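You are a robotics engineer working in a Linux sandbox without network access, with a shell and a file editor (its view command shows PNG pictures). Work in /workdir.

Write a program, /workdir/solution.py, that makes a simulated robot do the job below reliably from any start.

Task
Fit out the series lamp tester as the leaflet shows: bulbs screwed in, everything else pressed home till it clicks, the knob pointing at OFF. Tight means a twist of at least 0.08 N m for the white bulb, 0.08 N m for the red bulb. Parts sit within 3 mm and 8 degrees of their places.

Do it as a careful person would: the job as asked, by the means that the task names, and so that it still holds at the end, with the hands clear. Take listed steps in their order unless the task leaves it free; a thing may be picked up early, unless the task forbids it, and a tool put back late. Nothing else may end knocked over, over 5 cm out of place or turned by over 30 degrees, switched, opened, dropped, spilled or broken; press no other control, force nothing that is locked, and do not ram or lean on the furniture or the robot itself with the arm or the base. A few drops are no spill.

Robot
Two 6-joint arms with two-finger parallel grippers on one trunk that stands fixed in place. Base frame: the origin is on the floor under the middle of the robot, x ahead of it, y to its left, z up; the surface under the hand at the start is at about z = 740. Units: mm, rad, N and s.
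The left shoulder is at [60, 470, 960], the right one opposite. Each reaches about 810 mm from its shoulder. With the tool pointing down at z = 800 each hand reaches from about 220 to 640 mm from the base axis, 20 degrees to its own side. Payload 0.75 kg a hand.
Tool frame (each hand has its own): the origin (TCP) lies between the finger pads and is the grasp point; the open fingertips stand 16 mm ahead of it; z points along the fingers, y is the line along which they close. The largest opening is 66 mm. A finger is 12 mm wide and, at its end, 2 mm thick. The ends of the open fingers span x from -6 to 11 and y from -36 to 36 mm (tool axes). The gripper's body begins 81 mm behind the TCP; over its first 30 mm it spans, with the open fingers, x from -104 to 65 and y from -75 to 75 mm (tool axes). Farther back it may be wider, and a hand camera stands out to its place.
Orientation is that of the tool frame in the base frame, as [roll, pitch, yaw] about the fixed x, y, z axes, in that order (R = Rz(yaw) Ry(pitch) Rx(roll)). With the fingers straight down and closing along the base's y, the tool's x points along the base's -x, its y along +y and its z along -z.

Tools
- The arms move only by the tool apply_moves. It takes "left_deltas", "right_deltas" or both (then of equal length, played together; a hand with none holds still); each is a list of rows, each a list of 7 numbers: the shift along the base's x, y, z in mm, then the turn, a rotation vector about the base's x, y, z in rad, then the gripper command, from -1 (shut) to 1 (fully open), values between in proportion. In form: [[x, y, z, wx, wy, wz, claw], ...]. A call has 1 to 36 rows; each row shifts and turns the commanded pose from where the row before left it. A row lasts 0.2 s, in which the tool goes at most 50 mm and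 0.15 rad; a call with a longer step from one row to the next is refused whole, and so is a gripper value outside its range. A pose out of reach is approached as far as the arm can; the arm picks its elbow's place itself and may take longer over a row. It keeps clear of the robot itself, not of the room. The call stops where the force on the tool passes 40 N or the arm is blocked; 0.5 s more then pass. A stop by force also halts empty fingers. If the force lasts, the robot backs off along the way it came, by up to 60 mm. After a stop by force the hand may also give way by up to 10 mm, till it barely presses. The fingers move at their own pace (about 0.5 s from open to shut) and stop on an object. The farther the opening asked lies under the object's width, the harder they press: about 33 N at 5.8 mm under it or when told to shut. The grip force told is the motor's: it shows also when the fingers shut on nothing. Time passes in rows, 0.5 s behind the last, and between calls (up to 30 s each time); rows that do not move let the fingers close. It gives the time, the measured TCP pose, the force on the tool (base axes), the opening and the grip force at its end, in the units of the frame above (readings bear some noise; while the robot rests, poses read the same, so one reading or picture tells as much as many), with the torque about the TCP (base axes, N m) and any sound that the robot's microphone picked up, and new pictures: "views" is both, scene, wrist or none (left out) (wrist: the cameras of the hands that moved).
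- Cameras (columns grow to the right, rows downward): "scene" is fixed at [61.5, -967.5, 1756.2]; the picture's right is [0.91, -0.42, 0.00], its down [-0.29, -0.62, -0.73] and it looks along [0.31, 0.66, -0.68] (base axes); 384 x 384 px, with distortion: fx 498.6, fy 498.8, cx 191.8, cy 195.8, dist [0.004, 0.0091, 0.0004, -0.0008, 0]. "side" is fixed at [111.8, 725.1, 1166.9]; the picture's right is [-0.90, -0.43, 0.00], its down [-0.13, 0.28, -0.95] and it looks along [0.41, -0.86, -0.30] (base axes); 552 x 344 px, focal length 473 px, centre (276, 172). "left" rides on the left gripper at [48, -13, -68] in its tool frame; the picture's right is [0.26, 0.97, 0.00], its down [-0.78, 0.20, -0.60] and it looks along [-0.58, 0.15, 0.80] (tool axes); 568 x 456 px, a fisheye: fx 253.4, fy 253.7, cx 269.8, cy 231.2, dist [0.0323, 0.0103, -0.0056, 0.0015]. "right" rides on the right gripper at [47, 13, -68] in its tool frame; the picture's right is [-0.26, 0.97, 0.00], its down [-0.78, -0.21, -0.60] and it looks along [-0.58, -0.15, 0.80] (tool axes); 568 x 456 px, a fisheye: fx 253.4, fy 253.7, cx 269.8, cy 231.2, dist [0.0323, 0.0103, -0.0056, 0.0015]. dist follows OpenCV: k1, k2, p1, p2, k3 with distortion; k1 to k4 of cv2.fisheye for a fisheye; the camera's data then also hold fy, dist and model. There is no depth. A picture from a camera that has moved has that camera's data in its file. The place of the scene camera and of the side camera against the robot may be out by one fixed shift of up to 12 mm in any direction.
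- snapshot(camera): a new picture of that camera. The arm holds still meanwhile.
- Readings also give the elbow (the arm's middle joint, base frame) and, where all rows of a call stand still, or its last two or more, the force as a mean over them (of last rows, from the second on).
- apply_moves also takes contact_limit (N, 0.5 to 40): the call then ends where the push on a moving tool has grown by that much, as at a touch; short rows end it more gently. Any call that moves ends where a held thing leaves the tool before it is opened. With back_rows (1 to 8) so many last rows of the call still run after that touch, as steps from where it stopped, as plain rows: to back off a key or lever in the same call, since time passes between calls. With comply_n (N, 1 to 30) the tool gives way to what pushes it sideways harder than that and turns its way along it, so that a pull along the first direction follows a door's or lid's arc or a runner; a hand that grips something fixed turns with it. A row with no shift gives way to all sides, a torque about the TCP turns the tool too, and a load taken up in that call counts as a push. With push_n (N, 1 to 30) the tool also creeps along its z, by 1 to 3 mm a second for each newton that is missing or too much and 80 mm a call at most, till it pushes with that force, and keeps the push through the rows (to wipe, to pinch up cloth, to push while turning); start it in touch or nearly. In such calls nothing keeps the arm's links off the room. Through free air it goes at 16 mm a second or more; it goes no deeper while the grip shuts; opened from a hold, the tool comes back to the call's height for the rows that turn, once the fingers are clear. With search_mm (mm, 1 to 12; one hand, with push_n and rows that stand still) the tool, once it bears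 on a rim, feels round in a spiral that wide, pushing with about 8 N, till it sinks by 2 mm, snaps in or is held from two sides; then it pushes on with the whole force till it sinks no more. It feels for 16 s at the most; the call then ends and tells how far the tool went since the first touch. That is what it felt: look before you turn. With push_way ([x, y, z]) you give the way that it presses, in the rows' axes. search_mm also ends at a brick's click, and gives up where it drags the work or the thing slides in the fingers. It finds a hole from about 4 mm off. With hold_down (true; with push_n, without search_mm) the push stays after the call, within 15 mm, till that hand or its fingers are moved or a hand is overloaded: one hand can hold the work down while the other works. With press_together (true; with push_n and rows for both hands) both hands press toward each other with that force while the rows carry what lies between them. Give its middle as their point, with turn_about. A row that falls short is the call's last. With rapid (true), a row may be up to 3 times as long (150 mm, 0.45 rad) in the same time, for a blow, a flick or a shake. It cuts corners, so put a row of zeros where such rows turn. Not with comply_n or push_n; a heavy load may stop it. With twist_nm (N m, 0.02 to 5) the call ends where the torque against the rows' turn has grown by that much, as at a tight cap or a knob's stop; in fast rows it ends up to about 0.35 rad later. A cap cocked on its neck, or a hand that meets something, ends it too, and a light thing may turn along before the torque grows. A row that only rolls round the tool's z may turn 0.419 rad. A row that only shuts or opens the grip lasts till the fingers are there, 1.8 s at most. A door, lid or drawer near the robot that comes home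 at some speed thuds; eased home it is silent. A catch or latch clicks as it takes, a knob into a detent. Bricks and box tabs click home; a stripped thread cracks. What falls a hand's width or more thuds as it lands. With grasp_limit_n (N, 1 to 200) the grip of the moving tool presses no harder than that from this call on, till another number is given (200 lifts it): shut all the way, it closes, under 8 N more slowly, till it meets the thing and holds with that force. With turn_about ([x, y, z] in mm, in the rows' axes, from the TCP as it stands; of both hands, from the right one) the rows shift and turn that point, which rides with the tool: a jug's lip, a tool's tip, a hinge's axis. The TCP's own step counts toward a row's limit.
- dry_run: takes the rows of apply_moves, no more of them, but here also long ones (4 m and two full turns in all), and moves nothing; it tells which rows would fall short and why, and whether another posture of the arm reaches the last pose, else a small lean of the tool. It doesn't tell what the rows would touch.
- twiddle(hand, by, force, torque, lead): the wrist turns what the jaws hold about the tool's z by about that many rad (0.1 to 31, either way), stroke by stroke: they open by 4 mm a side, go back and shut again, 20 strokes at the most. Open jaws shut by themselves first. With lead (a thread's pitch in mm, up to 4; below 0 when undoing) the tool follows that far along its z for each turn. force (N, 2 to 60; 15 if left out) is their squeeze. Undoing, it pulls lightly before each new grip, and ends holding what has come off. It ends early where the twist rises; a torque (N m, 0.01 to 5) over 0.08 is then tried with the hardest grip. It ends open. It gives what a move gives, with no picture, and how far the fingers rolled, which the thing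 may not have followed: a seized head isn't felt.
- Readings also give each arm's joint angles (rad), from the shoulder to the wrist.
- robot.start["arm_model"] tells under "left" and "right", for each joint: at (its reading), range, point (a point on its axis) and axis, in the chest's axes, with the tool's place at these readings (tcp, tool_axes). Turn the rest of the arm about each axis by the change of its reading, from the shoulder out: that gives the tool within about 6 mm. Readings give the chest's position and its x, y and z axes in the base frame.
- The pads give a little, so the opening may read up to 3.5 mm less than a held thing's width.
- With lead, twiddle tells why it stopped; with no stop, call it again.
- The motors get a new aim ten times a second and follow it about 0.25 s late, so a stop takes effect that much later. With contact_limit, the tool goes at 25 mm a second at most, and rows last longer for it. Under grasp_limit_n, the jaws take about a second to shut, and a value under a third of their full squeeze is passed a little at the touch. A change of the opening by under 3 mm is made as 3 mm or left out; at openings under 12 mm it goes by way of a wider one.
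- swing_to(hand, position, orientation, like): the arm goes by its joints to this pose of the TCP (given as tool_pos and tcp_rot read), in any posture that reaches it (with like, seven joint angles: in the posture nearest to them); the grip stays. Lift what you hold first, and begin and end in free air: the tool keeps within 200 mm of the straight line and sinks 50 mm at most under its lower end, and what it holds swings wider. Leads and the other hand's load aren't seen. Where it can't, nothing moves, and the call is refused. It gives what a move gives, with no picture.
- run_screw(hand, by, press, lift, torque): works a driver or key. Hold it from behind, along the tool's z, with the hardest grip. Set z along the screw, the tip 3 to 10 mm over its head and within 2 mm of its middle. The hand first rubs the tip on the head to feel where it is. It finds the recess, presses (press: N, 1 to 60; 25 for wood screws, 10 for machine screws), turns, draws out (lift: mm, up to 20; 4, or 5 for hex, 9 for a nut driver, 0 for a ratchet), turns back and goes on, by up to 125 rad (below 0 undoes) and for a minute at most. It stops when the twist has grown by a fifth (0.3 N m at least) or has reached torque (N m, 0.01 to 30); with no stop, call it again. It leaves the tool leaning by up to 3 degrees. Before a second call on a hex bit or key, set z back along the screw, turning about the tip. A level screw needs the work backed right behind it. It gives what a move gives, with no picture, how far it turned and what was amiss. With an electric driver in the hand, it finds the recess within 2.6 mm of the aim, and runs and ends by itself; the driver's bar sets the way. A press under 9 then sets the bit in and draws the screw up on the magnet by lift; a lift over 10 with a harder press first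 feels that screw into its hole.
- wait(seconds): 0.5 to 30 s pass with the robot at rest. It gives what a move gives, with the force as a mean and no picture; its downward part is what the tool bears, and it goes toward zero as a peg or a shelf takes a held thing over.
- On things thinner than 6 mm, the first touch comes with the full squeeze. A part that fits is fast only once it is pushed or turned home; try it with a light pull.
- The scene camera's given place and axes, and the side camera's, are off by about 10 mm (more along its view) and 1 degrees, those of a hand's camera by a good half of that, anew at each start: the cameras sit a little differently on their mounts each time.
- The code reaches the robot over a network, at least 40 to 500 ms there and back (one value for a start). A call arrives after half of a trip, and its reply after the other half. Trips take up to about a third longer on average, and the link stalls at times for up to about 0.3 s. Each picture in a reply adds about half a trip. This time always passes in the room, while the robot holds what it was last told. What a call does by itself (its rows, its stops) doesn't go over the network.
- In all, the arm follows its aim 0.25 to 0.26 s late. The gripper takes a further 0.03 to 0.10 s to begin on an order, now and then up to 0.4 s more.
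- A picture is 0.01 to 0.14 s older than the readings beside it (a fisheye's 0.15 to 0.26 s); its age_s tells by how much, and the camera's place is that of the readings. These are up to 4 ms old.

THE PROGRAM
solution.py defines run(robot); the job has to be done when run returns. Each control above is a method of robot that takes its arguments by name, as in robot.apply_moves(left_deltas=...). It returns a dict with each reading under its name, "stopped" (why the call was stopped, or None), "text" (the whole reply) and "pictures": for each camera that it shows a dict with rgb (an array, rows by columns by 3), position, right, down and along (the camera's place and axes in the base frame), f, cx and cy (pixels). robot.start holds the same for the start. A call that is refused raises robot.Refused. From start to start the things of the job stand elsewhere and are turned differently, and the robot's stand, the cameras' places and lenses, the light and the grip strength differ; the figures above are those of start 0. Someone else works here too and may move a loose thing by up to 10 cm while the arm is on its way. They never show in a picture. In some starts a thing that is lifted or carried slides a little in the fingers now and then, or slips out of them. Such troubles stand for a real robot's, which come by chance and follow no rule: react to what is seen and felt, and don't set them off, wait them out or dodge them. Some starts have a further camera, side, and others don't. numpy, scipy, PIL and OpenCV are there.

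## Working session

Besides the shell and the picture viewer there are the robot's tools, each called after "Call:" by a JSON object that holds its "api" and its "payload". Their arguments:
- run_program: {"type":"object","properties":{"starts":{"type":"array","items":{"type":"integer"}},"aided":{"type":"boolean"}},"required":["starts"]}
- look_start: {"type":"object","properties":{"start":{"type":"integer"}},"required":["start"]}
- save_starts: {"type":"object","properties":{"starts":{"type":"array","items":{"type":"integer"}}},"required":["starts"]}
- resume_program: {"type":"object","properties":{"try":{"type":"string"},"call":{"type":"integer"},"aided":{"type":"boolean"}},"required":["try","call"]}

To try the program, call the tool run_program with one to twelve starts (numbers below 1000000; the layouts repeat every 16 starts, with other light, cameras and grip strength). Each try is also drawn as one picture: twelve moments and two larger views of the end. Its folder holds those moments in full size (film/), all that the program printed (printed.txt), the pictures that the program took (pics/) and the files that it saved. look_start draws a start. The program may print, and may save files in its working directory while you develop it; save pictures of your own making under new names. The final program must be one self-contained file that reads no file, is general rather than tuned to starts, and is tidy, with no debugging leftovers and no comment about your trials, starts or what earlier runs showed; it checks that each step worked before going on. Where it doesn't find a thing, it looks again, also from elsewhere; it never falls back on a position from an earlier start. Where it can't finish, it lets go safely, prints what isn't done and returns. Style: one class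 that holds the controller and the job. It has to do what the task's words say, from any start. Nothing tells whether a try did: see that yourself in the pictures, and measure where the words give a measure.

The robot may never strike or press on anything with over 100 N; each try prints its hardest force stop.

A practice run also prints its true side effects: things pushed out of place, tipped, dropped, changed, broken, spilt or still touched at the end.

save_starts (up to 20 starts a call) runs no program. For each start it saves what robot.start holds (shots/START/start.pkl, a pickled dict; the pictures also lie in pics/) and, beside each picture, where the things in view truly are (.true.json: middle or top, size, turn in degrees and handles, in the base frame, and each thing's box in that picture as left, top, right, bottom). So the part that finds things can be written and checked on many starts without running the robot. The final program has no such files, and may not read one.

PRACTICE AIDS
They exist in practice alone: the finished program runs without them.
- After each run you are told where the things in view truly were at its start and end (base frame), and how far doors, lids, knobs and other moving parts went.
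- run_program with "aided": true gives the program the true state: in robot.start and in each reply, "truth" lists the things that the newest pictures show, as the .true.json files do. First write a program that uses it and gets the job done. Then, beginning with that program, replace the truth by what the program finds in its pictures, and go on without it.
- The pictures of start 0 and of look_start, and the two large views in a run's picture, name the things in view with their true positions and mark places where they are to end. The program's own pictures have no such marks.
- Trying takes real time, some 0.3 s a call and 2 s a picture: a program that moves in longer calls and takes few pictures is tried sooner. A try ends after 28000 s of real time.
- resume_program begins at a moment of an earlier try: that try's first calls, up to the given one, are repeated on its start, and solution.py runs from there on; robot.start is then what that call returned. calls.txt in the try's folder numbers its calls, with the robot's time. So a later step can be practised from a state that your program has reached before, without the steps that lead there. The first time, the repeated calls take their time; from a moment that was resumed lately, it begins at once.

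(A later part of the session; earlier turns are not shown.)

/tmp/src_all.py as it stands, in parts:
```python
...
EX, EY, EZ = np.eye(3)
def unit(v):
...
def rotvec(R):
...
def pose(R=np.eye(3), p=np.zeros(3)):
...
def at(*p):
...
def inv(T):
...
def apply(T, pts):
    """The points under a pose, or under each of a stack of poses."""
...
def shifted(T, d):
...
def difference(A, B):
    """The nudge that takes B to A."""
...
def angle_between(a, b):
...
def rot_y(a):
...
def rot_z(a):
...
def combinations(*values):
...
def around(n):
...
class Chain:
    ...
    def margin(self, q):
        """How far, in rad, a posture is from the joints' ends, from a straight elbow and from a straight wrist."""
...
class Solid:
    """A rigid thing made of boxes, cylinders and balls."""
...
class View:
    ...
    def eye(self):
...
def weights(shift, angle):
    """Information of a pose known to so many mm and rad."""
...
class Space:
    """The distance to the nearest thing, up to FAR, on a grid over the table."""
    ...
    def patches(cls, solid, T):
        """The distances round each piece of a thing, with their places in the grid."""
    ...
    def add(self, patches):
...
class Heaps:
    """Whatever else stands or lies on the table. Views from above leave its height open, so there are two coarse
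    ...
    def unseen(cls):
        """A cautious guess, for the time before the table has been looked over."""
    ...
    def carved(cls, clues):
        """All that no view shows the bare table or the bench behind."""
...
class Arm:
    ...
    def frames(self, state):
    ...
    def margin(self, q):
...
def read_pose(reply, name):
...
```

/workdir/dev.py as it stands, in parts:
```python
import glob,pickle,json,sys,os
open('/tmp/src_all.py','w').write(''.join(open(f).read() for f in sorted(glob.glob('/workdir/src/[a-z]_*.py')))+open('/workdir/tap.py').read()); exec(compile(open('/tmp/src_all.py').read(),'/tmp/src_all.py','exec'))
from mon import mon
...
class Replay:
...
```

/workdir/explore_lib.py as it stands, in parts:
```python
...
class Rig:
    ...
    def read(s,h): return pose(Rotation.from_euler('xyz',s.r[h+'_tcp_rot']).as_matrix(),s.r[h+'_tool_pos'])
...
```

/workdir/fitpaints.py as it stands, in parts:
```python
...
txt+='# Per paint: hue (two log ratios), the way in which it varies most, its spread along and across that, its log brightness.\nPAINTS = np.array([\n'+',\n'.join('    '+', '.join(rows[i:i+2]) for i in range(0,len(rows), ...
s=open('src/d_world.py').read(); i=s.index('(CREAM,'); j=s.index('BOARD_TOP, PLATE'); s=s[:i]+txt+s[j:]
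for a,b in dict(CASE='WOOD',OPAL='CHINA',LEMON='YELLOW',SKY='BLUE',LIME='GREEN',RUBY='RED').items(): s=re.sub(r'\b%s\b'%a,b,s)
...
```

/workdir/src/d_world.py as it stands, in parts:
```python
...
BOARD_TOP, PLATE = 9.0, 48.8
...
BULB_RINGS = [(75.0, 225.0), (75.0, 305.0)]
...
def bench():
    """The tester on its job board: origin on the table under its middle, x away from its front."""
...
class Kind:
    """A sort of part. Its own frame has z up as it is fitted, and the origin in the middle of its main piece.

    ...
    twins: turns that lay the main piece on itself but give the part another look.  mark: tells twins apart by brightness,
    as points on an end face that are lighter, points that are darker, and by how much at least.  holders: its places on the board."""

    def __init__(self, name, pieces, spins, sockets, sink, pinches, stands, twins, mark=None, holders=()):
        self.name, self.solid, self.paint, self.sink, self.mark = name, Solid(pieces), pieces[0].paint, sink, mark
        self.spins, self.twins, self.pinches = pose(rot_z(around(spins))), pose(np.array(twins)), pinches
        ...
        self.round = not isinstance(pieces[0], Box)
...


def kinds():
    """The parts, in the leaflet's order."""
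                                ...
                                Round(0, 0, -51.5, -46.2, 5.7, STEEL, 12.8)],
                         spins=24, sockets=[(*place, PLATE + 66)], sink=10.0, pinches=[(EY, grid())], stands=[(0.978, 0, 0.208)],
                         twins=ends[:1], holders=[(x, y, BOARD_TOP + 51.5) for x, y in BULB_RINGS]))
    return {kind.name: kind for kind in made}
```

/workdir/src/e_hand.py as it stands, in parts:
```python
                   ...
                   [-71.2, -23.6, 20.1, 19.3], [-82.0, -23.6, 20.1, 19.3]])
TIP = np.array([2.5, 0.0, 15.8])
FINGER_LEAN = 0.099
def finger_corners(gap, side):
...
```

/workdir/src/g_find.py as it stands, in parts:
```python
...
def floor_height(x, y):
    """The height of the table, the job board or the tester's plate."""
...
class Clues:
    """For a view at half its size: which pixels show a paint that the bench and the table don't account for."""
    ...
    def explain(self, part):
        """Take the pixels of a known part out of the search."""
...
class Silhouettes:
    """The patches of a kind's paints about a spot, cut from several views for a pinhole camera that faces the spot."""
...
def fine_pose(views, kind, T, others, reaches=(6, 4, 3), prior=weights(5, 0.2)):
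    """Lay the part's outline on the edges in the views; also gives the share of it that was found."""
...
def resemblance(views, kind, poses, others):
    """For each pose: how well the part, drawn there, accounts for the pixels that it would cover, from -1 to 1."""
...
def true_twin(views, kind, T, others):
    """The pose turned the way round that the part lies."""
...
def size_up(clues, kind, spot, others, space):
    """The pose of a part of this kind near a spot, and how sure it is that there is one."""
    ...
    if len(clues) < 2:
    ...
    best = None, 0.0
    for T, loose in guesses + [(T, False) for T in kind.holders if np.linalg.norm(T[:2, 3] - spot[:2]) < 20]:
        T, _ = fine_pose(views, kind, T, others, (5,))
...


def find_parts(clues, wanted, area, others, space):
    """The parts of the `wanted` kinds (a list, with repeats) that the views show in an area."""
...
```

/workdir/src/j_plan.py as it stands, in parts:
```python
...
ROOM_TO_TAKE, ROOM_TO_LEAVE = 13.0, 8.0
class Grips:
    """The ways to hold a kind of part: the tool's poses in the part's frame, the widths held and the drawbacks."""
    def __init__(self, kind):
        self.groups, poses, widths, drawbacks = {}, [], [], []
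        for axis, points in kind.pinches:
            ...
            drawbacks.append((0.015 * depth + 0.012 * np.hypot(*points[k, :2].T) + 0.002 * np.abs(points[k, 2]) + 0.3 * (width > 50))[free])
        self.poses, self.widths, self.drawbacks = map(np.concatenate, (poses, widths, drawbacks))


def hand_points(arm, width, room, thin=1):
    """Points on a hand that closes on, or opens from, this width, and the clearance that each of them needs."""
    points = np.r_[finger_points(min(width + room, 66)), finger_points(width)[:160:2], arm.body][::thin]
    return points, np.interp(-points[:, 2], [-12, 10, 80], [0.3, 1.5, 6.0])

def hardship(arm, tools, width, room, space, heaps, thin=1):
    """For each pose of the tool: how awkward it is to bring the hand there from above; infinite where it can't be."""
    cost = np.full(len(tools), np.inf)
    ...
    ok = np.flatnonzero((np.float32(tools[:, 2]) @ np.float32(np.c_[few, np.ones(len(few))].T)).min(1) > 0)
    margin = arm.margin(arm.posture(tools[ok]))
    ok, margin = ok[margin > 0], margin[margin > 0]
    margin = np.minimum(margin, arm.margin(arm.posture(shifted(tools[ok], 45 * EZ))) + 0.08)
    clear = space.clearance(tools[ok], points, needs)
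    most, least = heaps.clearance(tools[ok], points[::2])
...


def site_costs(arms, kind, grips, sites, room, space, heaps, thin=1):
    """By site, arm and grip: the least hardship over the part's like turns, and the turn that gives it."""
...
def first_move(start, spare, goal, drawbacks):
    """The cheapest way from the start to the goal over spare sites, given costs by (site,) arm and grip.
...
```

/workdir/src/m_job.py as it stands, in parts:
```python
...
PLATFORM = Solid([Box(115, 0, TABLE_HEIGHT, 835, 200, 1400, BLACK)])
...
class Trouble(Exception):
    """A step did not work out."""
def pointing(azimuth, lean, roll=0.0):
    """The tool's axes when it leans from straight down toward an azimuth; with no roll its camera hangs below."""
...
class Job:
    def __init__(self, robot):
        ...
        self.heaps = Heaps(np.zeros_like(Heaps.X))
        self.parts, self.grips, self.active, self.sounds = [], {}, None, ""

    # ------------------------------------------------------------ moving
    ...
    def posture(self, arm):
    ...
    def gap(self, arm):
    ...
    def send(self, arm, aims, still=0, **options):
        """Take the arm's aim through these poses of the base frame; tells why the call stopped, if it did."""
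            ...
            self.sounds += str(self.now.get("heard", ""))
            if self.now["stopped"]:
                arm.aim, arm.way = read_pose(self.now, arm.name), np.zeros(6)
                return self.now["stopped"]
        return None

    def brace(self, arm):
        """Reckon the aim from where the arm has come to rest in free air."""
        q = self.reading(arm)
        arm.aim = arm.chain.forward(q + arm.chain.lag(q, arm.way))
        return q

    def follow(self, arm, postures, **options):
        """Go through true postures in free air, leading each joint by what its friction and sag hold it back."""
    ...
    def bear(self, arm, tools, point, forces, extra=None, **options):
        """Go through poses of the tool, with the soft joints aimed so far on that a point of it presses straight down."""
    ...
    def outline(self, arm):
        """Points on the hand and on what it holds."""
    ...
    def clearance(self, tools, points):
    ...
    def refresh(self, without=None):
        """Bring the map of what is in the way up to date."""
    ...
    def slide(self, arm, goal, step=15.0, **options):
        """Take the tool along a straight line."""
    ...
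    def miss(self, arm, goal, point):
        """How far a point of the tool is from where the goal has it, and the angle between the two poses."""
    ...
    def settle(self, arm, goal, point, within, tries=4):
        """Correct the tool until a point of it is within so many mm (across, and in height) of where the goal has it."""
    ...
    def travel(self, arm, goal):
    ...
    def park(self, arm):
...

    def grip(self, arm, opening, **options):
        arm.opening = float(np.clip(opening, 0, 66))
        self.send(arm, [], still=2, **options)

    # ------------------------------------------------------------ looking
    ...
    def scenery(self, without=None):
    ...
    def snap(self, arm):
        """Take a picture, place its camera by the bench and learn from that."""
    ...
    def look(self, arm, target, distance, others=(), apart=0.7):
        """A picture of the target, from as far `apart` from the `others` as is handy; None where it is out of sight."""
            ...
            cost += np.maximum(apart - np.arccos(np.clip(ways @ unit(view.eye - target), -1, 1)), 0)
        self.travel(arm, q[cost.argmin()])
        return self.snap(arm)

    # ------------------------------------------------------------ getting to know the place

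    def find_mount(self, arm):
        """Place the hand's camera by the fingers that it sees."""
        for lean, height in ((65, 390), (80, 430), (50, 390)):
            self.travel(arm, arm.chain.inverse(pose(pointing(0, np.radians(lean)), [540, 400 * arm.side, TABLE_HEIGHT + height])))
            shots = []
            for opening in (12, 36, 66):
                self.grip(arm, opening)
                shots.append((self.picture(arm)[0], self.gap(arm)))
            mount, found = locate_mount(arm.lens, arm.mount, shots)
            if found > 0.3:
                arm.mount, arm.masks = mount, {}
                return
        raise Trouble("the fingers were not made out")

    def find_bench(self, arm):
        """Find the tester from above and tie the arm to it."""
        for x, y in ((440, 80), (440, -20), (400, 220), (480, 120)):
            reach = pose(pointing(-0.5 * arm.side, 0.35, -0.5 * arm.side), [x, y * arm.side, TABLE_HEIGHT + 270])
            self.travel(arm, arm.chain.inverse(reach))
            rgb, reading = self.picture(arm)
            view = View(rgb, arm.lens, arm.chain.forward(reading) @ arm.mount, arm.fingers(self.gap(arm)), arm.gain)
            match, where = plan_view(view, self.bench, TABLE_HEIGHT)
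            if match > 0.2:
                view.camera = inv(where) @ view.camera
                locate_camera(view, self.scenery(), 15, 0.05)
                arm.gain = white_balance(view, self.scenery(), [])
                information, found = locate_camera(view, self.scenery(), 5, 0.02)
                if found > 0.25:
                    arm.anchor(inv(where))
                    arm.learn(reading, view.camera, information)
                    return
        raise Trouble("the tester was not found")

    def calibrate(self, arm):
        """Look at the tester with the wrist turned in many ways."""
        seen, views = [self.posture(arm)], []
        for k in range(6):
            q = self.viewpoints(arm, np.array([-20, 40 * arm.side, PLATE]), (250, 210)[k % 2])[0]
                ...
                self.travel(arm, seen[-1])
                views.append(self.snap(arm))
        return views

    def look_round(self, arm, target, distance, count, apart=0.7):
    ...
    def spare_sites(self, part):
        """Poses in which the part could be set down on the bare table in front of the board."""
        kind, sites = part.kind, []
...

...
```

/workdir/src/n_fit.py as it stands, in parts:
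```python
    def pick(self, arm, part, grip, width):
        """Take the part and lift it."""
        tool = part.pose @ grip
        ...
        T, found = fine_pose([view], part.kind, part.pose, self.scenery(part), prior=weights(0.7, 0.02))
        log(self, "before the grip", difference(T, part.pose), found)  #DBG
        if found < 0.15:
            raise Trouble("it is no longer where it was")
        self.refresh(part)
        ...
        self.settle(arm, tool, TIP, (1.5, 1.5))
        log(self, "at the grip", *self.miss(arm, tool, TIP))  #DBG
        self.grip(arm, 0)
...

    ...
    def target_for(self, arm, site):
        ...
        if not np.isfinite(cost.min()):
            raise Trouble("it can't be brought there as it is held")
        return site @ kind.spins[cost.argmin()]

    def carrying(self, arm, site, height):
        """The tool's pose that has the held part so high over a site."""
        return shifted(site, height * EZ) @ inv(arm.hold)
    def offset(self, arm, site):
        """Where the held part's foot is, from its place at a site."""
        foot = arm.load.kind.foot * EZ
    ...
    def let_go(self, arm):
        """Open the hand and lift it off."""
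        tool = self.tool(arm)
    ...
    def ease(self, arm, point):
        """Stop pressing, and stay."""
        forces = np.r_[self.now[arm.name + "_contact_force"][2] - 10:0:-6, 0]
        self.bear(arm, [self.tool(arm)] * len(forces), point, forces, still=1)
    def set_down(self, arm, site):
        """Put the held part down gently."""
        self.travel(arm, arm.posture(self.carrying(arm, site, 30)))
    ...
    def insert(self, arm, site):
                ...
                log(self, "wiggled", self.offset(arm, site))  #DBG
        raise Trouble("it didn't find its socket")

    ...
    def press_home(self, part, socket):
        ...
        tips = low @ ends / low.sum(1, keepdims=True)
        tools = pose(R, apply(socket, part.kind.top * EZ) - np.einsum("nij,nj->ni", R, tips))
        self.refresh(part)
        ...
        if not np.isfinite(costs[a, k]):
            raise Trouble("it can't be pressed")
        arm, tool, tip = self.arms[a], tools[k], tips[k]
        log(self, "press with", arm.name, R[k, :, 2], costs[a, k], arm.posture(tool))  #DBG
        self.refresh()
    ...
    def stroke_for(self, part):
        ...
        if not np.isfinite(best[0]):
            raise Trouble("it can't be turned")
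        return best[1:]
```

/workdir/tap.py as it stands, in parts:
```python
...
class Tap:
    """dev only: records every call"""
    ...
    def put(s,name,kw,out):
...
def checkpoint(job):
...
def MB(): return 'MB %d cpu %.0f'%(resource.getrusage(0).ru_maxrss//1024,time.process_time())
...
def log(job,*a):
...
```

```bash
cd /workdir && cp -r src src_bak5 && python3 - <<'EOF'
import re
s=open('src/m_job.py').read()
head,rest=s.split("    # ------------------------------------------------------------ getting to know the place\n")
open('src/m_job.py','w').write(head.rstrip('\n')+'\n')
know=rest.split("    def look_round(")[0]
open('src/n_know.py','w').write("\n    # ------------------------------------------------------------ getting to know the place\n"+know.rstrip('\n')+'\n')
EOF
rm src/n_fit.py
python3 - <<'EOF'
import os
os.chdir('/workdir')
def sub(f,a,b,n=1):
    s=open(f).read(); assert s.count(a)>=1,(f,a); open(f,'w').write(s.replace(a,b) if n==0 else s.replace(a,b,n))
sub('src/m_job.py','''        self.parts, self.grips, self.active, self.sounds = [], {}, None, ""
''','''        self.grips = {name: Grips(kind) for name, kind in self.kinds.items()}
        self.parts, self.active, self.sounds, self.surveys = [], None, "", 0
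''')
sub('src/m_job.py','''            if self.now["stopped"]:
                arm.aim, arm.way = read_pose(self.now, arm.name), np.zeros(6)
                return self.now["stopped"]
        return None
''','''            if self.now["stopped"]:
                arm.aim, arm.way = read_pose(self.now, arm.name), np.zeros(6)
                break
        if arm.load and self.gap(arm) < arm.width / 2:
            part, arm.load = arm.load, None
            x, y = apply(self.tool(arm), arm.hold[:3, 3])[:2]
            part.put(at(x, y, floor_height(x, y) - part.kind.foot))
            raise Trouble("it slipped out of the fingers")
        return self.now["stopped"]
''')
sub('src/m_job.py','''        self.travel(arm, q[cost.argmin()])
        return self.snap(arm)
''','''        self.travel(arm, q[cost.argmin()])
        return self.snap(arm)

    def look_round(self, arm, target, distance, count, apart=0.7):
        views = []
        for _ in range(count):
            views += filter(None, [self.look(arm, np.array(target, float), distance, views, apart)])
        return views
''')
sub('src/m_job.py','''    def grip(self, arm, opening, **options):
        arm.opening = float(np.clip(opening, 0, 66))
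        self.send(arm, [], still=2, **options)
''','''    def open_to(self, arm, opening):
        arm.opening = float(np.clip(opening, 0, 66))
        self.send(arm, [], still=2)

    def squeeze(self, arm, force=200):
        arm.opening = 0.0
        self.send(arm, [], still=2 if force > 40 else 6, grasp_limit_n=force)
''')
sub('src/n_know.py','self.grip(arm, opening)','self.open_to(arm, opening)')
sub('src/n_know.py','''        seen, views = [self.posture(arm)], []
''','''        seen = [self.posture(arm)]
''')
sub('src/n_know.py','''                views.append(self.snap(arm))
        return views
''','''                self.snap(arm)

    def get_ready(self):
        """Tie both arms to the bench."""
        self.park(self.right)
        for arm in self.arms:
            self.space, self.heaps = Space(), Heaps(np.zeros_like(Heaps.X))
            self.find_mount(arm)
            self.find_bench(arm)
            if arm is self.left:
                self.fixed.add(Space.patches(self.bench, np.eye(4)) + Space.patches(PLATFORM, arm.frames(arm.state)[0]))
            self.space, self.heaps = self.fixed, Heaps.unseen()
            self.calibrate(arm)
            if arm is self.left:
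                self.park(arm)

    # ------------------------------------------------------------ finding the parts

    def nearer_arms(self, point):
        return sorted(self.arms, key=lambda arm: np.linalg.norm(apply(arm.frames(arm.state)[0], arm.chain.shoulder) - point))

    def clues(self, view, without=None):
        clues = Clues(view, self.bench)
        for part in self.parts:
            if part is not without:
                clues.explain(part)
        return clues

    def add_missing(self, clues, area):
        known = [part.kind for part in self.parts]
        wanted = [kind for kind in self.kinds.values() for _ in kind.sockets[known.count(kind):]]
        self.parts += find_parts(clues, wanted, area, self.scenery(), self.fixed)
        self.refresh()

    def survey(self):
        """Look over the whole table, each time from other places, for the loose parts and for what else is in the way."""
        views, stray = [], 45 * min(self.surveys, 1) * rot_z(2.4 * self.surveys) @ EX
        for arm in sorted(self.arms, key=lambda arm: arm is not self.active):
            for x, y, count in ((-20, 60, 1 + (self.surveys > 0)), (-185, 100, 2), (-130, 320, 2), (90, 300, 2)):
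                views += self.look_round(arm, stray + (x, y * arm.side, 20), 290, count)
        self.surveys += 1
        self.parts = [part for part in self.parts if part.socket is not None]
        clues = [self.clues(view) for view in views]
        self.add_missing(clues, ((-300, 260), (-520, 520)))
        self.heaps = Heaps.carved(clues)

    def search(self, place):
        """Look about a place for the parts that are missing."""
        self.refresh()
        views = self.look_round(self.nearer_arms(place)[0], place, 290, 3)
        self.add_missing([self.clues(view) for view in views], [(middle - 150, middle + 150) for middle in place[:2]])

    def inspect(self, part):
        """Look at a loose part from close by; tells whether it is there, and the sort of part that it was taken for."""
        self.refresh()
        arm, views, clues = self.nearer_arms(part.middle)[0], [], []
        rivals = [kind for kind in self.kinds.values() if kind.paint == part.kind.paint and self.open_sockets(kind)]
        for least in (np.inf, 0.28, 0.18, 0.08):
            view = self.look(arm, part.middle, 170, views, 1.0) or self.look(arm, part.middle, 240, views, 1.0)
            if view is None:
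                break
            views.append(view)
            clues.append(self.clues(view, part))
            if len(views) > 1:
                sightings = [(*size_up(clues, kind, part.middle, self.scenery(part), self.fixed), kind) for kind in rivals]
                T, sure, kind = max(sightings, key=lambda entry: entry[1])
                log(self, "inspected", [(k.name, round(s, 2)) for _, s, k in sightings], wrong(self, kind, T))  #DBG
                if sure > least:
                    same, part.kind = kind is part.kind, kind
                    part.put(T)
                    return same
        self.parts.remove(part)
        return False

    def open_sockets(self, kind):
        return [socket for socket in kind.sockets if not any(part.socket is socket for part in self.parts)]

    def choose(self, kind, socket):
        """The handiest loose part for a socket, freshly seen."""
        for _ in range(5):
            loose = [part for part in self.parts if part.kind is kind and part.socket is None]
            if not loose:
                self.survey()
                continue
            standing = [part for part in loose if np.linalg.norm(part.middle - socket[:3, 3]) < 20]
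            part = (standing + loose)[0] if standing or len(loose) == 1 else min(loose, key=lambda part: self.plan(part, socket)[0])
            if self.inspect(part):
                return part
            self.search(part.middle)
        raise Trouble("it was not found")
''')
sub('src/d_world.py','twins, mark=None, holders=()):','twins, mark=None, holders=(), thread=0.0):')
sub('src/d_world.py','self.name, self.solid, self.paint, self.sink, self.mark = name, Solid(pieces), pieces[0].paint, sink, mark',
 'self.name, self.solid, self.paint, self.sink, self.mark, self.thread = name, Solid(pieces), pieces[0].paint, sink, mark, thread')
sub('src/d_world.py','holders: its places on the board."""','holders: its places on the board.\n    thread: how far it is screwed down from where it stands in its socket."""')
sub('src/d_world.py','sockets=[(*place, PLATE + 66)], sink=10.0','sockets=[(*place, PLATE + 67)], sink=9.0')
sub('src/d_world.py','for x, y in BULB_RINGS]))','for x, y in BULB_RINGS], thread=10.7))')
sub('src/g_find.py','for T in kind.holders if','for T in kind.holders + kind.sockets if')
sub('src/j_plan.py','''def hardship(arm, tools, width, room, space, heaps, thin=1):
    """For each pose of the tool: how awkward it is to bring the hand there from above; infinite where it can't be."""''',
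'''def hardship(arm, tools, width, room, space, heaps, thin=1, slack=0.0):
    """For each pose of the tool: how awkward it is to bring the hand there from above; infinite where it can't be."""''')
sub('src/j_plan.py','''    margin = arm.margin(arm.posture(tools[ok]))
''','''    margin = arm.margin(arm.posture(tools[ok])) + 0.02 * slack
''')
sub('src/j_plan.py','''45 * EZ))) + 0.08)
    clear = space.clearance(tools[ok], points, needs)''','''45 * EZ))) + 0.08 + 0.02 * slack)
    clear = space.clearance(tools[ok], points, needs) + slack''')
sub('src/j_plan.py','''        self.groups, poses, widths, drawbacks = {}, [], [], []''','''        poses, widths, drawbacks = [], [], []''')
sub('src/j_plan.py','''(poses, widths, drawbacks))
''','''(poses, widths, drawbacks))

    def shun(self, grip):
        """Make a grip that has failed, and those like it, dearer."""
        self.drawbacks = self.drawbacks + 0.6 * (np.einsum("nij,ij->n", self.poses[:, :3, :3], self.poses[grip, :3, :3]) > 2.9)
''')
EOF
cat > src/o_take.py <<'EOF'

    # ------------------------------------------------------------ taking and leaving

    def spare_sites(self, part):
        """Poses in which the part could be set down on the bare table in front of the board."""
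        kind, sites = part.kind, []
        others = np.array([other.middle for other in self.parts if other is not part] + [1e3 * EZ])
        for side in (-220, -75, 75, 220):
            x, y = combinations(np.arange(-230, -160, 10), side + np.arange(-70, 71, 10))
            spots = np.c_[x, y, 0 * x]
            room = np.minimum(np.linalg.norm(spots[:, None] - others, axis=-1).min(1) - 25, self.heaps.clearance(pose(p=spots), np.zeros((1, 3)))[0])
            best = (np.minimum(room, 90) - 0.25 * np.hypot(x + 190, (y - side) / 2)).argmax()
            if room[best] > kind.size + 10:
                for T in kind.stands:
                    sites += list(pose(rot_z(around(1 if len(kind.spins) > 2 and T[2, 2] > 0.9 else 12)), spots[best]) @ T)
        return np.array(sites).reshape(-1, 4, 4)

    def plan(self, part, socket):
        """The next move of a part toward its socket: the whole way's cost, the arm, the grip, the tool's pose on the part,
        and the sites to which it may go, the best first."""
        kind, grips = part.kind, self.grips[part.kind.name]
        self.refresh(part)
        (start,), (turns,) = site_costs(self.arms, kind, grips, part.pose[None], ROOM_TO_TAKE, self.space, self.heaps)
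        (goal,), _ = site_costs(self.arms, kind, grips, shifted(socket, kind.sink / 4 * EZ)[None], ROOM_TO_LEAVE, self.space, self.heaps)
        sites = []
        a, g, costs = first_move(start, np.zeros((0,) + start.shape), goal, grips.drawbacks)
        if costs.min() > 2.3:
            sites = self.spare_sites(part)
            spare, _ = site_costs(self.arms, kind, grips, sites, ROOM_TO_TAKE, self.space, self.heaps, 3)
            a, g, costs = first_move(start, spare, goal, grips.drawbacks)
        sites = [[*sites, socket][k] for k in np.argsort(costs)[:6] if np.isfinite(costs[k])]
        return costs.min(), self.arms[a], g, kind.spins[turns[a, g]] @ grips.poses[g], sites

    def pick(self, arm, part, grip, width):
        """Take the part and lift it."""
        tool = part.pose @ grip
        up = unit(EZ - tool[:3, 1] * tool[2, 1])
        arm.opening = min(width + ROOM_TO_TAKE, 66)
        self.refresh()
        self.travel(arm, arm.posture(shifted(tool, 45 * up)))
        view = self.snap(arm)
        T, found = fine_pose([view], part.kind, part.pose, self.scenery(part), prior=weights(0.7, 0.02))
        like = resemblance([view], part.kind, T[None], self.scenery(part))[0]
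        log(self, "before the grip", difference(T, part.pose), found, like, view.found)  #DBG
        if found < 0.08 or like < 0:
            raise Trouble("it is no longer where it was")
        self.refresh(part)
        tool = T @ grip
        self.slide(arm, shifted(tool, 20 * up), still=2)
        self.settle(arm, shifted(tool, 20 * up), TIP, (1.5, 4), 2)
        self.slide(arm, tool, 7, still=2)
        self.settle(arm, tool, TIP, (1.5, 1.5))
        log(self, "at the grip", *self.miss(arm, tool, TIP))  #DBG
        if np.linalg.norm(self.miss(arm, tool, TIP)[0]) > 6:
            raise Trouble("the fingers did not get round it")
        self.squeeze(arm)
        log(self, "gap", self.gap(arm), width)  #DBG
        if not -6 < self.gap(arm) - width < 3:
            self.open_to(arm, max(width, self.gap(arm)) + ROOM_TO_TAKE)
            raise Trouble("the fingers did not close on it")
        arm.load, arm.hold, arm.width, arm.origin = part, inv(self.tool(arm)) @ T, width, T
        self.slide(arm, shifted(self.tool(arm), 45 * up), 12, still=3)
        self.check_load(arm, 2.5)

    def check_load(self, arm, doubt):
        """See how the part lies in the hand; where it has slid, look for it all about the pads."""
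        view, part = self.snap(arm), arm.load
        tool, others = view.camera @ inv(arm.mount), self.scenery(part)
        axes = np.kron(np.eye(2), tool[:3, :3])

        def fitted(hold, doubt):
            prior = axes @ weights(np.array([1, 0.5, 1]) * doubt, np.array([0.015, 0.04, 0.015]) * doubt) @ axes.T
            T, found = fine_pose([view], part.kind, tool @ hold, others, (14, 8, 4, 3) if doubt > 1 else (6, 3), prior)
            return found * max(resemblance([view], part.kind, T[None], others)[0], 0), T

        sure, T = fitted(arm.hold, doubt)
        x, z, tilt = combinations(np.arange(-12, 13, 3), np.arange(-12, 13, 3), np.arange(-5, 6) * 0.12)
        holds = pose(rot_y(tilt), np.c_[x, 0 * x, z]) @ arm.hold
        cover = Silhouettes([self.clues(view, part)], part.kind, T[:3, 3]).cover(tool @ holds) - 0.002 * np.hypot(x, z) - 0.05 * np.abs(tilt)
        other, T_other = fitted(holds[cover.argmax()], 2.5)
        log(self, "in hand", difference(inv(tool) @ T, arm.hold), sure, "or", difference(inv(tool) @ T_other, arm.hold), other, view.found, wrong(self, part.kind, T))  #DBG
        if other > 1.2 * sure + 0.02:
            sure, T = other, T_other
        arm.hold = inv(tool) @ T
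        part.put(T)
        return sure

    def target_for(self, arm, site):
        """How awkward a site is for the part as it is held, and the site in the handiest of its like turns."""
        kind = arm.load.kind
        tools = shifted(site, kind.sink / 4 * EZ) @ kind.spins @ inv(arm.hold)
        cost = hardship(arm, tools, arm.width, ROOM_TO_LEAVE, self.space, self.heaps, slack=1.5)
        return cost.min(), site @ kind.spins[cost.argmin()]

    def carrying(self, arm, site, height):
        """The tool's pose that has the held part so high over a site."""
        return shifted(site, height * EZ) @ inv(arm.hold)

    def offset(self, arm, site):
        """Where the held part's foot is, from its place at a site."""
        foot = arm.load.kind.foot * EZ
        return apply(self.tool(arm) @ arm.hold, foot) - apply(site, foot)

    def let_go(self, arm):
        """Open the hand and lift it off."""
        tool, part, arm.load = self.tool(arm), arm.load, None
        part.put(tool @ arm.hold)
        for room in (24, 16, 11, ROOM_TO_LEAVE):
            if self.space.clearance(tool[None], *hand_points(arm, arm.width, room))[0] > 1.5:
                break
        self.open_to(arm, arm.width + room)
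        self.back_off(arm)
        self.refresh()

    def back_off(self, arm):
        tool = self.tool(arm)
        self.slide(arm, shifted(tool, 45 * unit(EZ - tool[:3, 1] * tool[2, 1])), 12)

    def ease(self, arm, point):
        """Stop pressing, and stay."""
        forces = np.r_[self.now[arm.name + "_contact_force"][2] - 10:0:-6, 0]
        self.bear(arm, [self.tool(arm)] * len(forces), point, forces, still=1)

    def set_down(self, arm, site):
        """Put the held part down gently."""
        self.travel(arm, arm.posture(self.carrying(arm, site, 30)))
        self.check_load(arm, 1)
        self.slide(arm, self.carrying(arm, site, 8), still=2)
        point = arm.hold[:3, 3]
        self.brace(arm)
        self.bear(arm, [self.carrying(arm, site, height) for height in (5, 2, 0, -2)], point, [0.1] * 4, still=2)
        log(self, "set down", site[:3, 3], self.offset(arm, site))  #DBG
        self.ease(arm, point)
        self.let_go(arm)

    def put_aside(self, arm):
        """Set the held part down wherever that is handiest."""
        self.refresh(arm.load)
        targets = [self.target_for(arm, site) for site in self.spare_sites(arm.load)] + [(1e3, arm.origin)]
        self.set_down(arm, min(targets, key=lambda entry: entry[0])[1])

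    def move(self, part, socket):
        """Carry a part one stage on its way; tells whether it now stands in its socket."""
        cost, arm, g, grip, sites = self.plan(part, socket)
        log(self, "plan", cost, arm.name, (part.pose @ grip)[:3, 2], [site is socket for site in sites])  #DBG
        if not sites:
            raise Trouble("there is no way to take it")
        try:
            self.pick(arm, part, grip, self.grips[part.kind.name].widths[g])
            for site in sites:
                cost, target = self.target_for(arm, site)
                if np.isfinite(cost):
                    (self.insert if site is socket else self.set_down)(arm, target)
                    return site is socket
            raise Trouble("it can't be brought there as it is held")
        except Trouble:
            self.grips[part.kind.name].shun(g)
            raise
EOF
cat > src/p_fit.py <<'EOF'

    # ------------------------------------------------------------ fitting

    def wiggle(self, arm, tool, point, reach, force=1, turns=8):
        """Lead a point that bears on something round a spiral, mostly by the wrist."""
        q, nimble = arm.posture(tool), np.array([0.1, 0, 0, 1, 1, 0])[:, None]
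        slopes = (apply(arm.tool(q + 1e-4 * np.eye(6)), point) - apply(tool, point))[:, :2] * 1e4
        sideways = unit(slopes[0])
        t = np.linspace(0, 1, int(4.25 * turns) + 1)[1:, None]
        spiral = 1.6 * np.sin(2 * turns * np.pi * t) * sideways + np.cos(2 * turns * np.pi * t) * sideways[::-1] * [1, -1]
        spiral *= reach * (0.4 + 0.6 * t) * (t < 0.95)
        swing = spiral @ np.linalg.solve(slopes.T @ (nimble * slopes) + 30 * np.eye(2), (nimble * slopes).T)
        return self.bear(arm, [tool] * len(t), point, [force] * len(t), swing, still=2)

    def feel_in(self, arm, site):
        """Feel the held part into the mouth of its socket; tells whether it went in."""
        kind = arm.load.kind
        self.slide(arm, self.carrying(arm, site, kind.sink + 6), still=3)
        self.check_load(arm, 1)
        foot = apply(arm.hold, kind.foot * EZ)
        self.settle(arm, self.carrying(arm, site, kind.sink + 4), foot, (1.5, 3), 2)
        self.brace(arm)
        way_in = [self.carrying(arm, site, kind.sink - depth) for depth in (-1, 1, 3)]
        self.bear(arm, way_in, foot, [0.1, 0.1, 1], still=2)
        log(self, "touch", self.offset(arm, site))  #DBG
        for reach in (4, 5, 6, None):
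            off = self.offset(arm, site)
            if off[2] < kind.sink - 2.5 and np.hypot(*off[:2]) < 4:
                return True
            if reach:
                self.wiggle(arm, way_in[-1], foot, reach)
                log(self, "wiggled", self.offset(arm, site))  #DBG
        self.ease(arm, foot)
        return False

    def insert(self, arm, site):
        """Put the held part into its socket, as far as the grip can push it, and let go."""
        kind, self.sounds = arm.load.kind, ""
        self.travel(arm, arm.posture(self.carrying(arm, site, kind.sink + 25)))
        self.check_load(arm, 1)
        if not any(self.feel_in(arm, site) for _ in range(3)):
            raise Trouble("it didn't find its socket")
        tool = shifted(self.carrying(arm, site, 0), self.offset(arm, site) * [1, 1, 0])
        self.push(arm, tool, apply(arm.hold, kind.foot * EZ), (7,) if kind.thread else (7, 11, 15))
        log(self, "eased", self.offset(arm, site))  #DBG
        self.let_go(arm)

    def push(self, arm, tool, point, forces):
        """Press straight down, harder and harder, until it clicks; gives the height at which the point ended."""
        force = 0
        for wanted in forces:
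            if "snap" in self.sounds:
                break
            felt = self.now[arm.name + "_contact_force"][2] if force else 4
            last, force = force, min(force + max(wanted - felt, 1), wanted + 4)
            stopped = self.bear(arm, [tool] * 2, point, [(last + force) / 2, force], still=3)
            log(self, "push", wanted, force, *self.miss(arm, tool, point))  #DBG
            if not stopped and wanted > 20 and "snap" not in self.sounds:
                stopped = self.wiggle(arm, tool, point, 3, force, 2)
                log(self, "rocked", *self.miss(arm, tool, point))  #DBG
            if stopped or np.hypot(*self.miss(arm, tool, point)[0][:2]) > 6:
                break
        height = self.miss(arm, tool, point)[0][2]
        self.ease(arm, point)
        return height

    def press_home(self, part, socket):
        """Press on a part that stands in its socket with the shut fingertips; gives how far it still stood out."""
        R = pointing(*combinations(around(24), np.radians([0, 10, 20, 30, 38, 46, 54]), around(8)))
        ends = np.concatenate([finger_corners(0, side)[0] for side in (-1, 1)])
        low = np.exp(-2 * (R[:, 2] @ (ends - TIP).T))
        tips = low @ ends / low.sum(1, keepdims=True)
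        tools = pose(R, apply(socket, part.kind.top * EZ) - np.einsum("nij,nj->ni", R, tips))
        self.refresh(part)
        costs = np.array([hardship(arm, tools, 0, 0, self.space, self.heaps, 2) + 0.2 * (arm is not self.active) for arm in self.arms])
        a, k = np.unravel_index((costs + 0.6 * R[:, 2, 2]).argmin(), costs.shape)
        if not np.isfinite(costs[a, k]):
            raise Trouble("it can't be pressed")
        arm, tool, tip = self.arms[a], tools[k], tips[k]
        proud = np.clip(part.middle[2] - socket[2, 3], 3, part.kind.sink)
        log(self, "press with", arm.name, R[k, :, 2], costs[a, k], proud)  #DBG
        self.refresh()
        arm.opening = 0.0
        self.travel(arm, arm.posture(shifted(tool, (proud + 19) * EZ)))
        self.snap(arm)
        self.slide(arm, shifted(tool, (proud + 7) * EZ), still=2)
        self.settle(arm, shifted(tool, (proud + 7) * EZ), tip, (1.2, 3), 3)
        self.brace(arm)
        self.bear(arm, [shifted(tool, height * EZ) for height in np.linspace(proud + 4, 1, 3)], tip, [0.1, 0.1, 1], still=1)
        log(self, "tip on", *self.miss(arm, tool, tip))  #DBG
        height = self.push(arm, tool, tip, (10, 14, 18, 22, 26, 30, 33))
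        self.back_off(arm)
        return height

    def stroke_for(self, part):
        """The arm, and the poses of its tool along the longest handy clockwise stroke round a bulb."""
        lean, roll, azimuth = combinations(np.radians(np.arange(0, 75, 6)), (0, np.pi), -around(60))
        R = pointing(azimuth, lean, roll)
        tools, best = pose(R, part.middle - R @ PADS), (-np.inf,)
        self.refresh(part)
        for arm in self.arms:
            costs = np.maximum(*(hardship(arm, shifted(tools, z * EZ), 45, 14, self.space, self.heaps, 2) for z in (0, -part.kind.thread)))
            costs, q = costs.reshape(-1, 60), arm.posture(tools).reshape(-1, 60, 6)
            costs[np.abs(q - np.roll(q, -1, 1)).max(-1) > 0.4] = np.inf
            for n in range(4, 32):
                runs = (np.arange(60)[:, None] + np.arange(n)) % 60
                worth = np.log(n) - 2.5 * costs[:, runs].max(-1)
                row, first = np.unravel_index(worth.argmax(), worth.shape)
                best = max(best, (worth.max(), arm, tools[60 * row + runs[first]]), key=lambda entry: entry[0])
        if not np.isfinite(best[0]):
            raise Trouble("it can't be turned")
        self.refresh()
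        return best[1:]

    def stroke(self, arm, tools, force, **options):
        """Hold the globe lightly, turn it, let go and swing back; tells whether the twist stopped the hand."""
        self.settle(arm, tools[0], PADS, (1.5, 2), 2)
        self.squeeze(arm, force)
        if not 38 < self.gap(arm) < 48:
            self.open_to(arm, 59)
            raise Trouble("the fingers did not close on it")
        stopped = self.follow(arm, arm.posture(tools[1:]), still=1, **options)
        log(self, "turned", *self.miss(arm, tools[-1], PADS))  #DBG
        self.open_to(arm, 59)
        done = np.linalg.norm(tools[:, :3, :3] - self.tool(arm)[:3, :3], axis=(1, 2)).argmin()
        self.follow(arm, arm.posture(tools[:done + 1]), still=3) if False else self.follow(arm, arm.posture(tools[done::-1]), still=3)
        return bool(stopped)

    def screw_in(self, part, socket):
        """Turn a bulb that stands in its holder until it is down and the twist has risen."""
        kind, heights = part.kind, []
        part.put(shifted(socket, min(part.middle[2] - socket[2, 3], 0) * EZ))
        arm, tools = self.stroke_for(part)
        tools, per_turn = shifted(tools, -part.middle), 60 / (len(tools) - 1)
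        log(self, "strokes", arm.name, len(tools), tools[0, :3, 2])  #DBG
        arm.opening = 59.0
        self.travel(arm, arm.posture(shifted(tools[0], part.middle + 40 * EZ)))
        self.slide(arm, shifted(tools[0], part.middle), still=3)
        stopped = False
        for count in range(int(5 * per_turn) + 3):
            view = self.snap(arm)
            T, found = fine_pose([view], kind, part.pose, self.scenery(part), prior=weights(np.array([1, 1, 3]), 0.02))
            part.put(shifted(socket, (T[2, 3] - socket[2, 3]) * EZ))
            heights.append(T[2, 3] - socket[2, 3] + kind.thread)
            log(self, "bulb at", T[:3, 3] - socket[:3, 3], found, view.found, wrong(self, kind, T))  #DBG
            still = count >= per_turn and heights[-1 - int(per_turn)] - heights[-1] < 0.8
            if found < 0.12 or still and heights[-1] > 2.5:
                raise Trouble("it doesn't go down its thread")
            if heights[-1] < 2.5 and (stopped or still):
                self.stroke(arm, shifted(tools[:7], part.middle), 12)
                self.back_off(arm)
                return
            stopped = self.stroke(arm, shifted(tools, part.middle - (heights[-1] > 4) * EZ), 10, twist_nm=0.18)
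        raise Trouble("it doesn't get tight")

    def misfit(self, part, socket):
        """How far a part's foot is off its place, across and in height, and by what angle the part is off."""
        kind, T = part.kind, inv(socket) @ part.pose
        foot = apply(T, kind.foot * EZ) - kind.foot * EZ
        angle = angle_between(T[:3, 2], EZ) if len(kind.spins) > 2 else min(np.linalg.norm(rotvec(T @ spin)) for spin in kind.spins)
        return np.hypot(*foot[:2]), foot[2], angle

    def stands_in(self, part, socket):
        across, height, angle = self.misfit(part, socket)
        return across < 4.5 and height < part.kind.sink - 1.5 and angle < 0.3

    def fasten(self, part, socket):
        """Screw in or press home a part that stands in its socket."""
        if part.kind.thread:
            return self.screw_in(part, socket)
        for _ in range(2):
            if "snap" in self.sounds:
                return
            height = self.press_home(part, socket)
        if "snap" not in self.sounds and abs(height) > 1.5:
            raise Trouble("it doesn't click home")

    def confirm(self, part, socket):
        """See that a part sits in its place."""
        kind = part.kind
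        home = shifted(socket, -kind.thread * EZ)
        part.put(home)
        self.refresh()
        views = self.look_round(self.active, part.middle, 170, 2, 1.0)
        T, found = fine_pose(views, kind, true_twin(views, kind, home, self.scenery(part)), self.scenery(part))
        part.put(T)
        like = resemblance(views, kind, T[None], self.scenery(part))[0]
        across, height, angle = self.misfit(part, home)
        log(self, "confirm", across, height, np.degrees(angle), found, like, wrong(self, kind, T))  #DBG
        part.put(home)
        part.socket = socket

    # ------------------------------------------------------------ the job

    def recover(self):
        """After a trouble: get the hand clear and empty."""
        arm = self.active
        for _ in range(3 if arm else 0):
            try:
                if self.clearance(self.tool(arm)[None], self.outline(arm))[0] < 15:
                    self.back_off(arm)
                if arm.load:
                    self.put_aside(arm)
                return
            except Trouble as trouble:
                log(self, "while recovering:", trouble)  #DBG

    def fit(self, kind, socket):
        """Fill one socket; gives the last trouble where that fails."""
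        last = "it was moved to and fro"
        for _ in range(8):
            try:
                part, self.sounds = self.choose(kind, socket), ""
                if self.stands_in(part, socket) or self.move(part, socket):
                    self.fasten(part, socket)
                    self.confirm(part, socket)
                    return None
            except Trouble as trouble:
                log(self, "TROUBLE", trouble)  #DBG
                last = str(trouble)
                self.recover()
        return last

    def work(self):
        if not self.surveys:  #DBG
            self.get_ready()
            self.survey()
        for kind in self.kinds.values():
            for socket in self.open_sockets(kind):
                checkpoint(self)  #DBG
                print("==", kind.name, socket[:2, 3], MB())  #DBG
                trouble = self.fit(kind, socket)
                if trouble:
                    print(f"Not done: the {kind.name} ({trouble}).")
                    return
        self.park(self.active)
EOF
sed -i 's/        self.follow(arm, arm.posture(tools\[:done + 1\]), still=3) if False else /        /' src/p_fit.py
sed -i 's/^TIP = np.array(\[2.5, 0.0, 15.8\])/TIP, PADS = np.array([2.5, 0.0, 15.8]), np.array([2.5, 0.0, 8.0])/' src/e_hand.py
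cat >> tap.py <<'EOF'
TRUE={'lens':'orange neon lens','knob':'regulator knob','link':'black shorting link','fuse':'china fuse carrier'}
def wrong(job,kind,T):
    """estimated pose against the truth of the newest picture"""
    r=job.robot
    if T is None or not getattr(r,'truth',None): return ''
    for t in r.truth:
        if t['name']=='series lamp tester': r.tester=t
    if not isinstance(r.__dict__.get('tester'),dict): return ''
    B=pose(rot_z(np.radians(r.tester['yaw']+90)),[*r.tester['centre'][:2],740.]); W=B@T
    name=TRUE.get(kind.name,kind.name.replace(' cap',' test cap')); mid=apply(W,(kind.top+kind.foot)/2*EZ)
    c=[t for t in r.truth if t['name']==name]
    if not c: return '(unseen)'
    t=min(c,key=lambda t:np.linalg.norm(t['centre']-mid)); s=''
    if kind.name=='knob': s=' yaw %.0f/%.0f'%(np.degrees(np.arctan2(T[1,0],T[0,0])),(t['yaw']-r.tester['yaw']+180)%360-180)
    return '(err %s tilt %.0f/%d%s)'%((mid-t['centre']).round(0),np.degrees(angle_between(W[:3,2],EZ)),t['tilt'],s)
def finish(job):
    r=job.robot; print('DONE' if all(not job.open_sockets(k) for k in job.kinds.values()) else 'INCOMPLETE',MB(),'t',job.now['time_s'])
def guarded(job):
    try: job.work()
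    except Exception: traceback.print_exc(file=sys.stdout)
    finish(job)
import sys
EOF
cat > full.py <<'EOF'
def run(robot):
    with open('log.txt','w',buffering=1) as f:
        out,sys.stdout=sys.stdout,f
        job=Job(Tap(robot)); guarded(job); sys.stdout=out
    print(*[l[:110] for l in open('log.txt') if any(w in l for w in ('TROUBLE','Not done','Error','DONE','INCOMPL'))][-6:],sep='')
EOF
./build.sh full.py && python3 - <<'EOF'
import time
t=time.time()
from dev import *
r=Replay('012_start0'); j=Job(r); print(time.time()-t, MB(), {k:len(g.poses) for k,g in j.grips.items()})
EOF
```

```text
2123 solution.py
1.397390365600586 MB 276 cpu 2 {'lens': 192, 'knob': 1152, 'link': 960, 'fuse': 2276, 'green capacitor': 384, 'blue capacitor': 384, 'yellow capacitor': 384, 'red bulb': 96, 'white bulb': 96}
```

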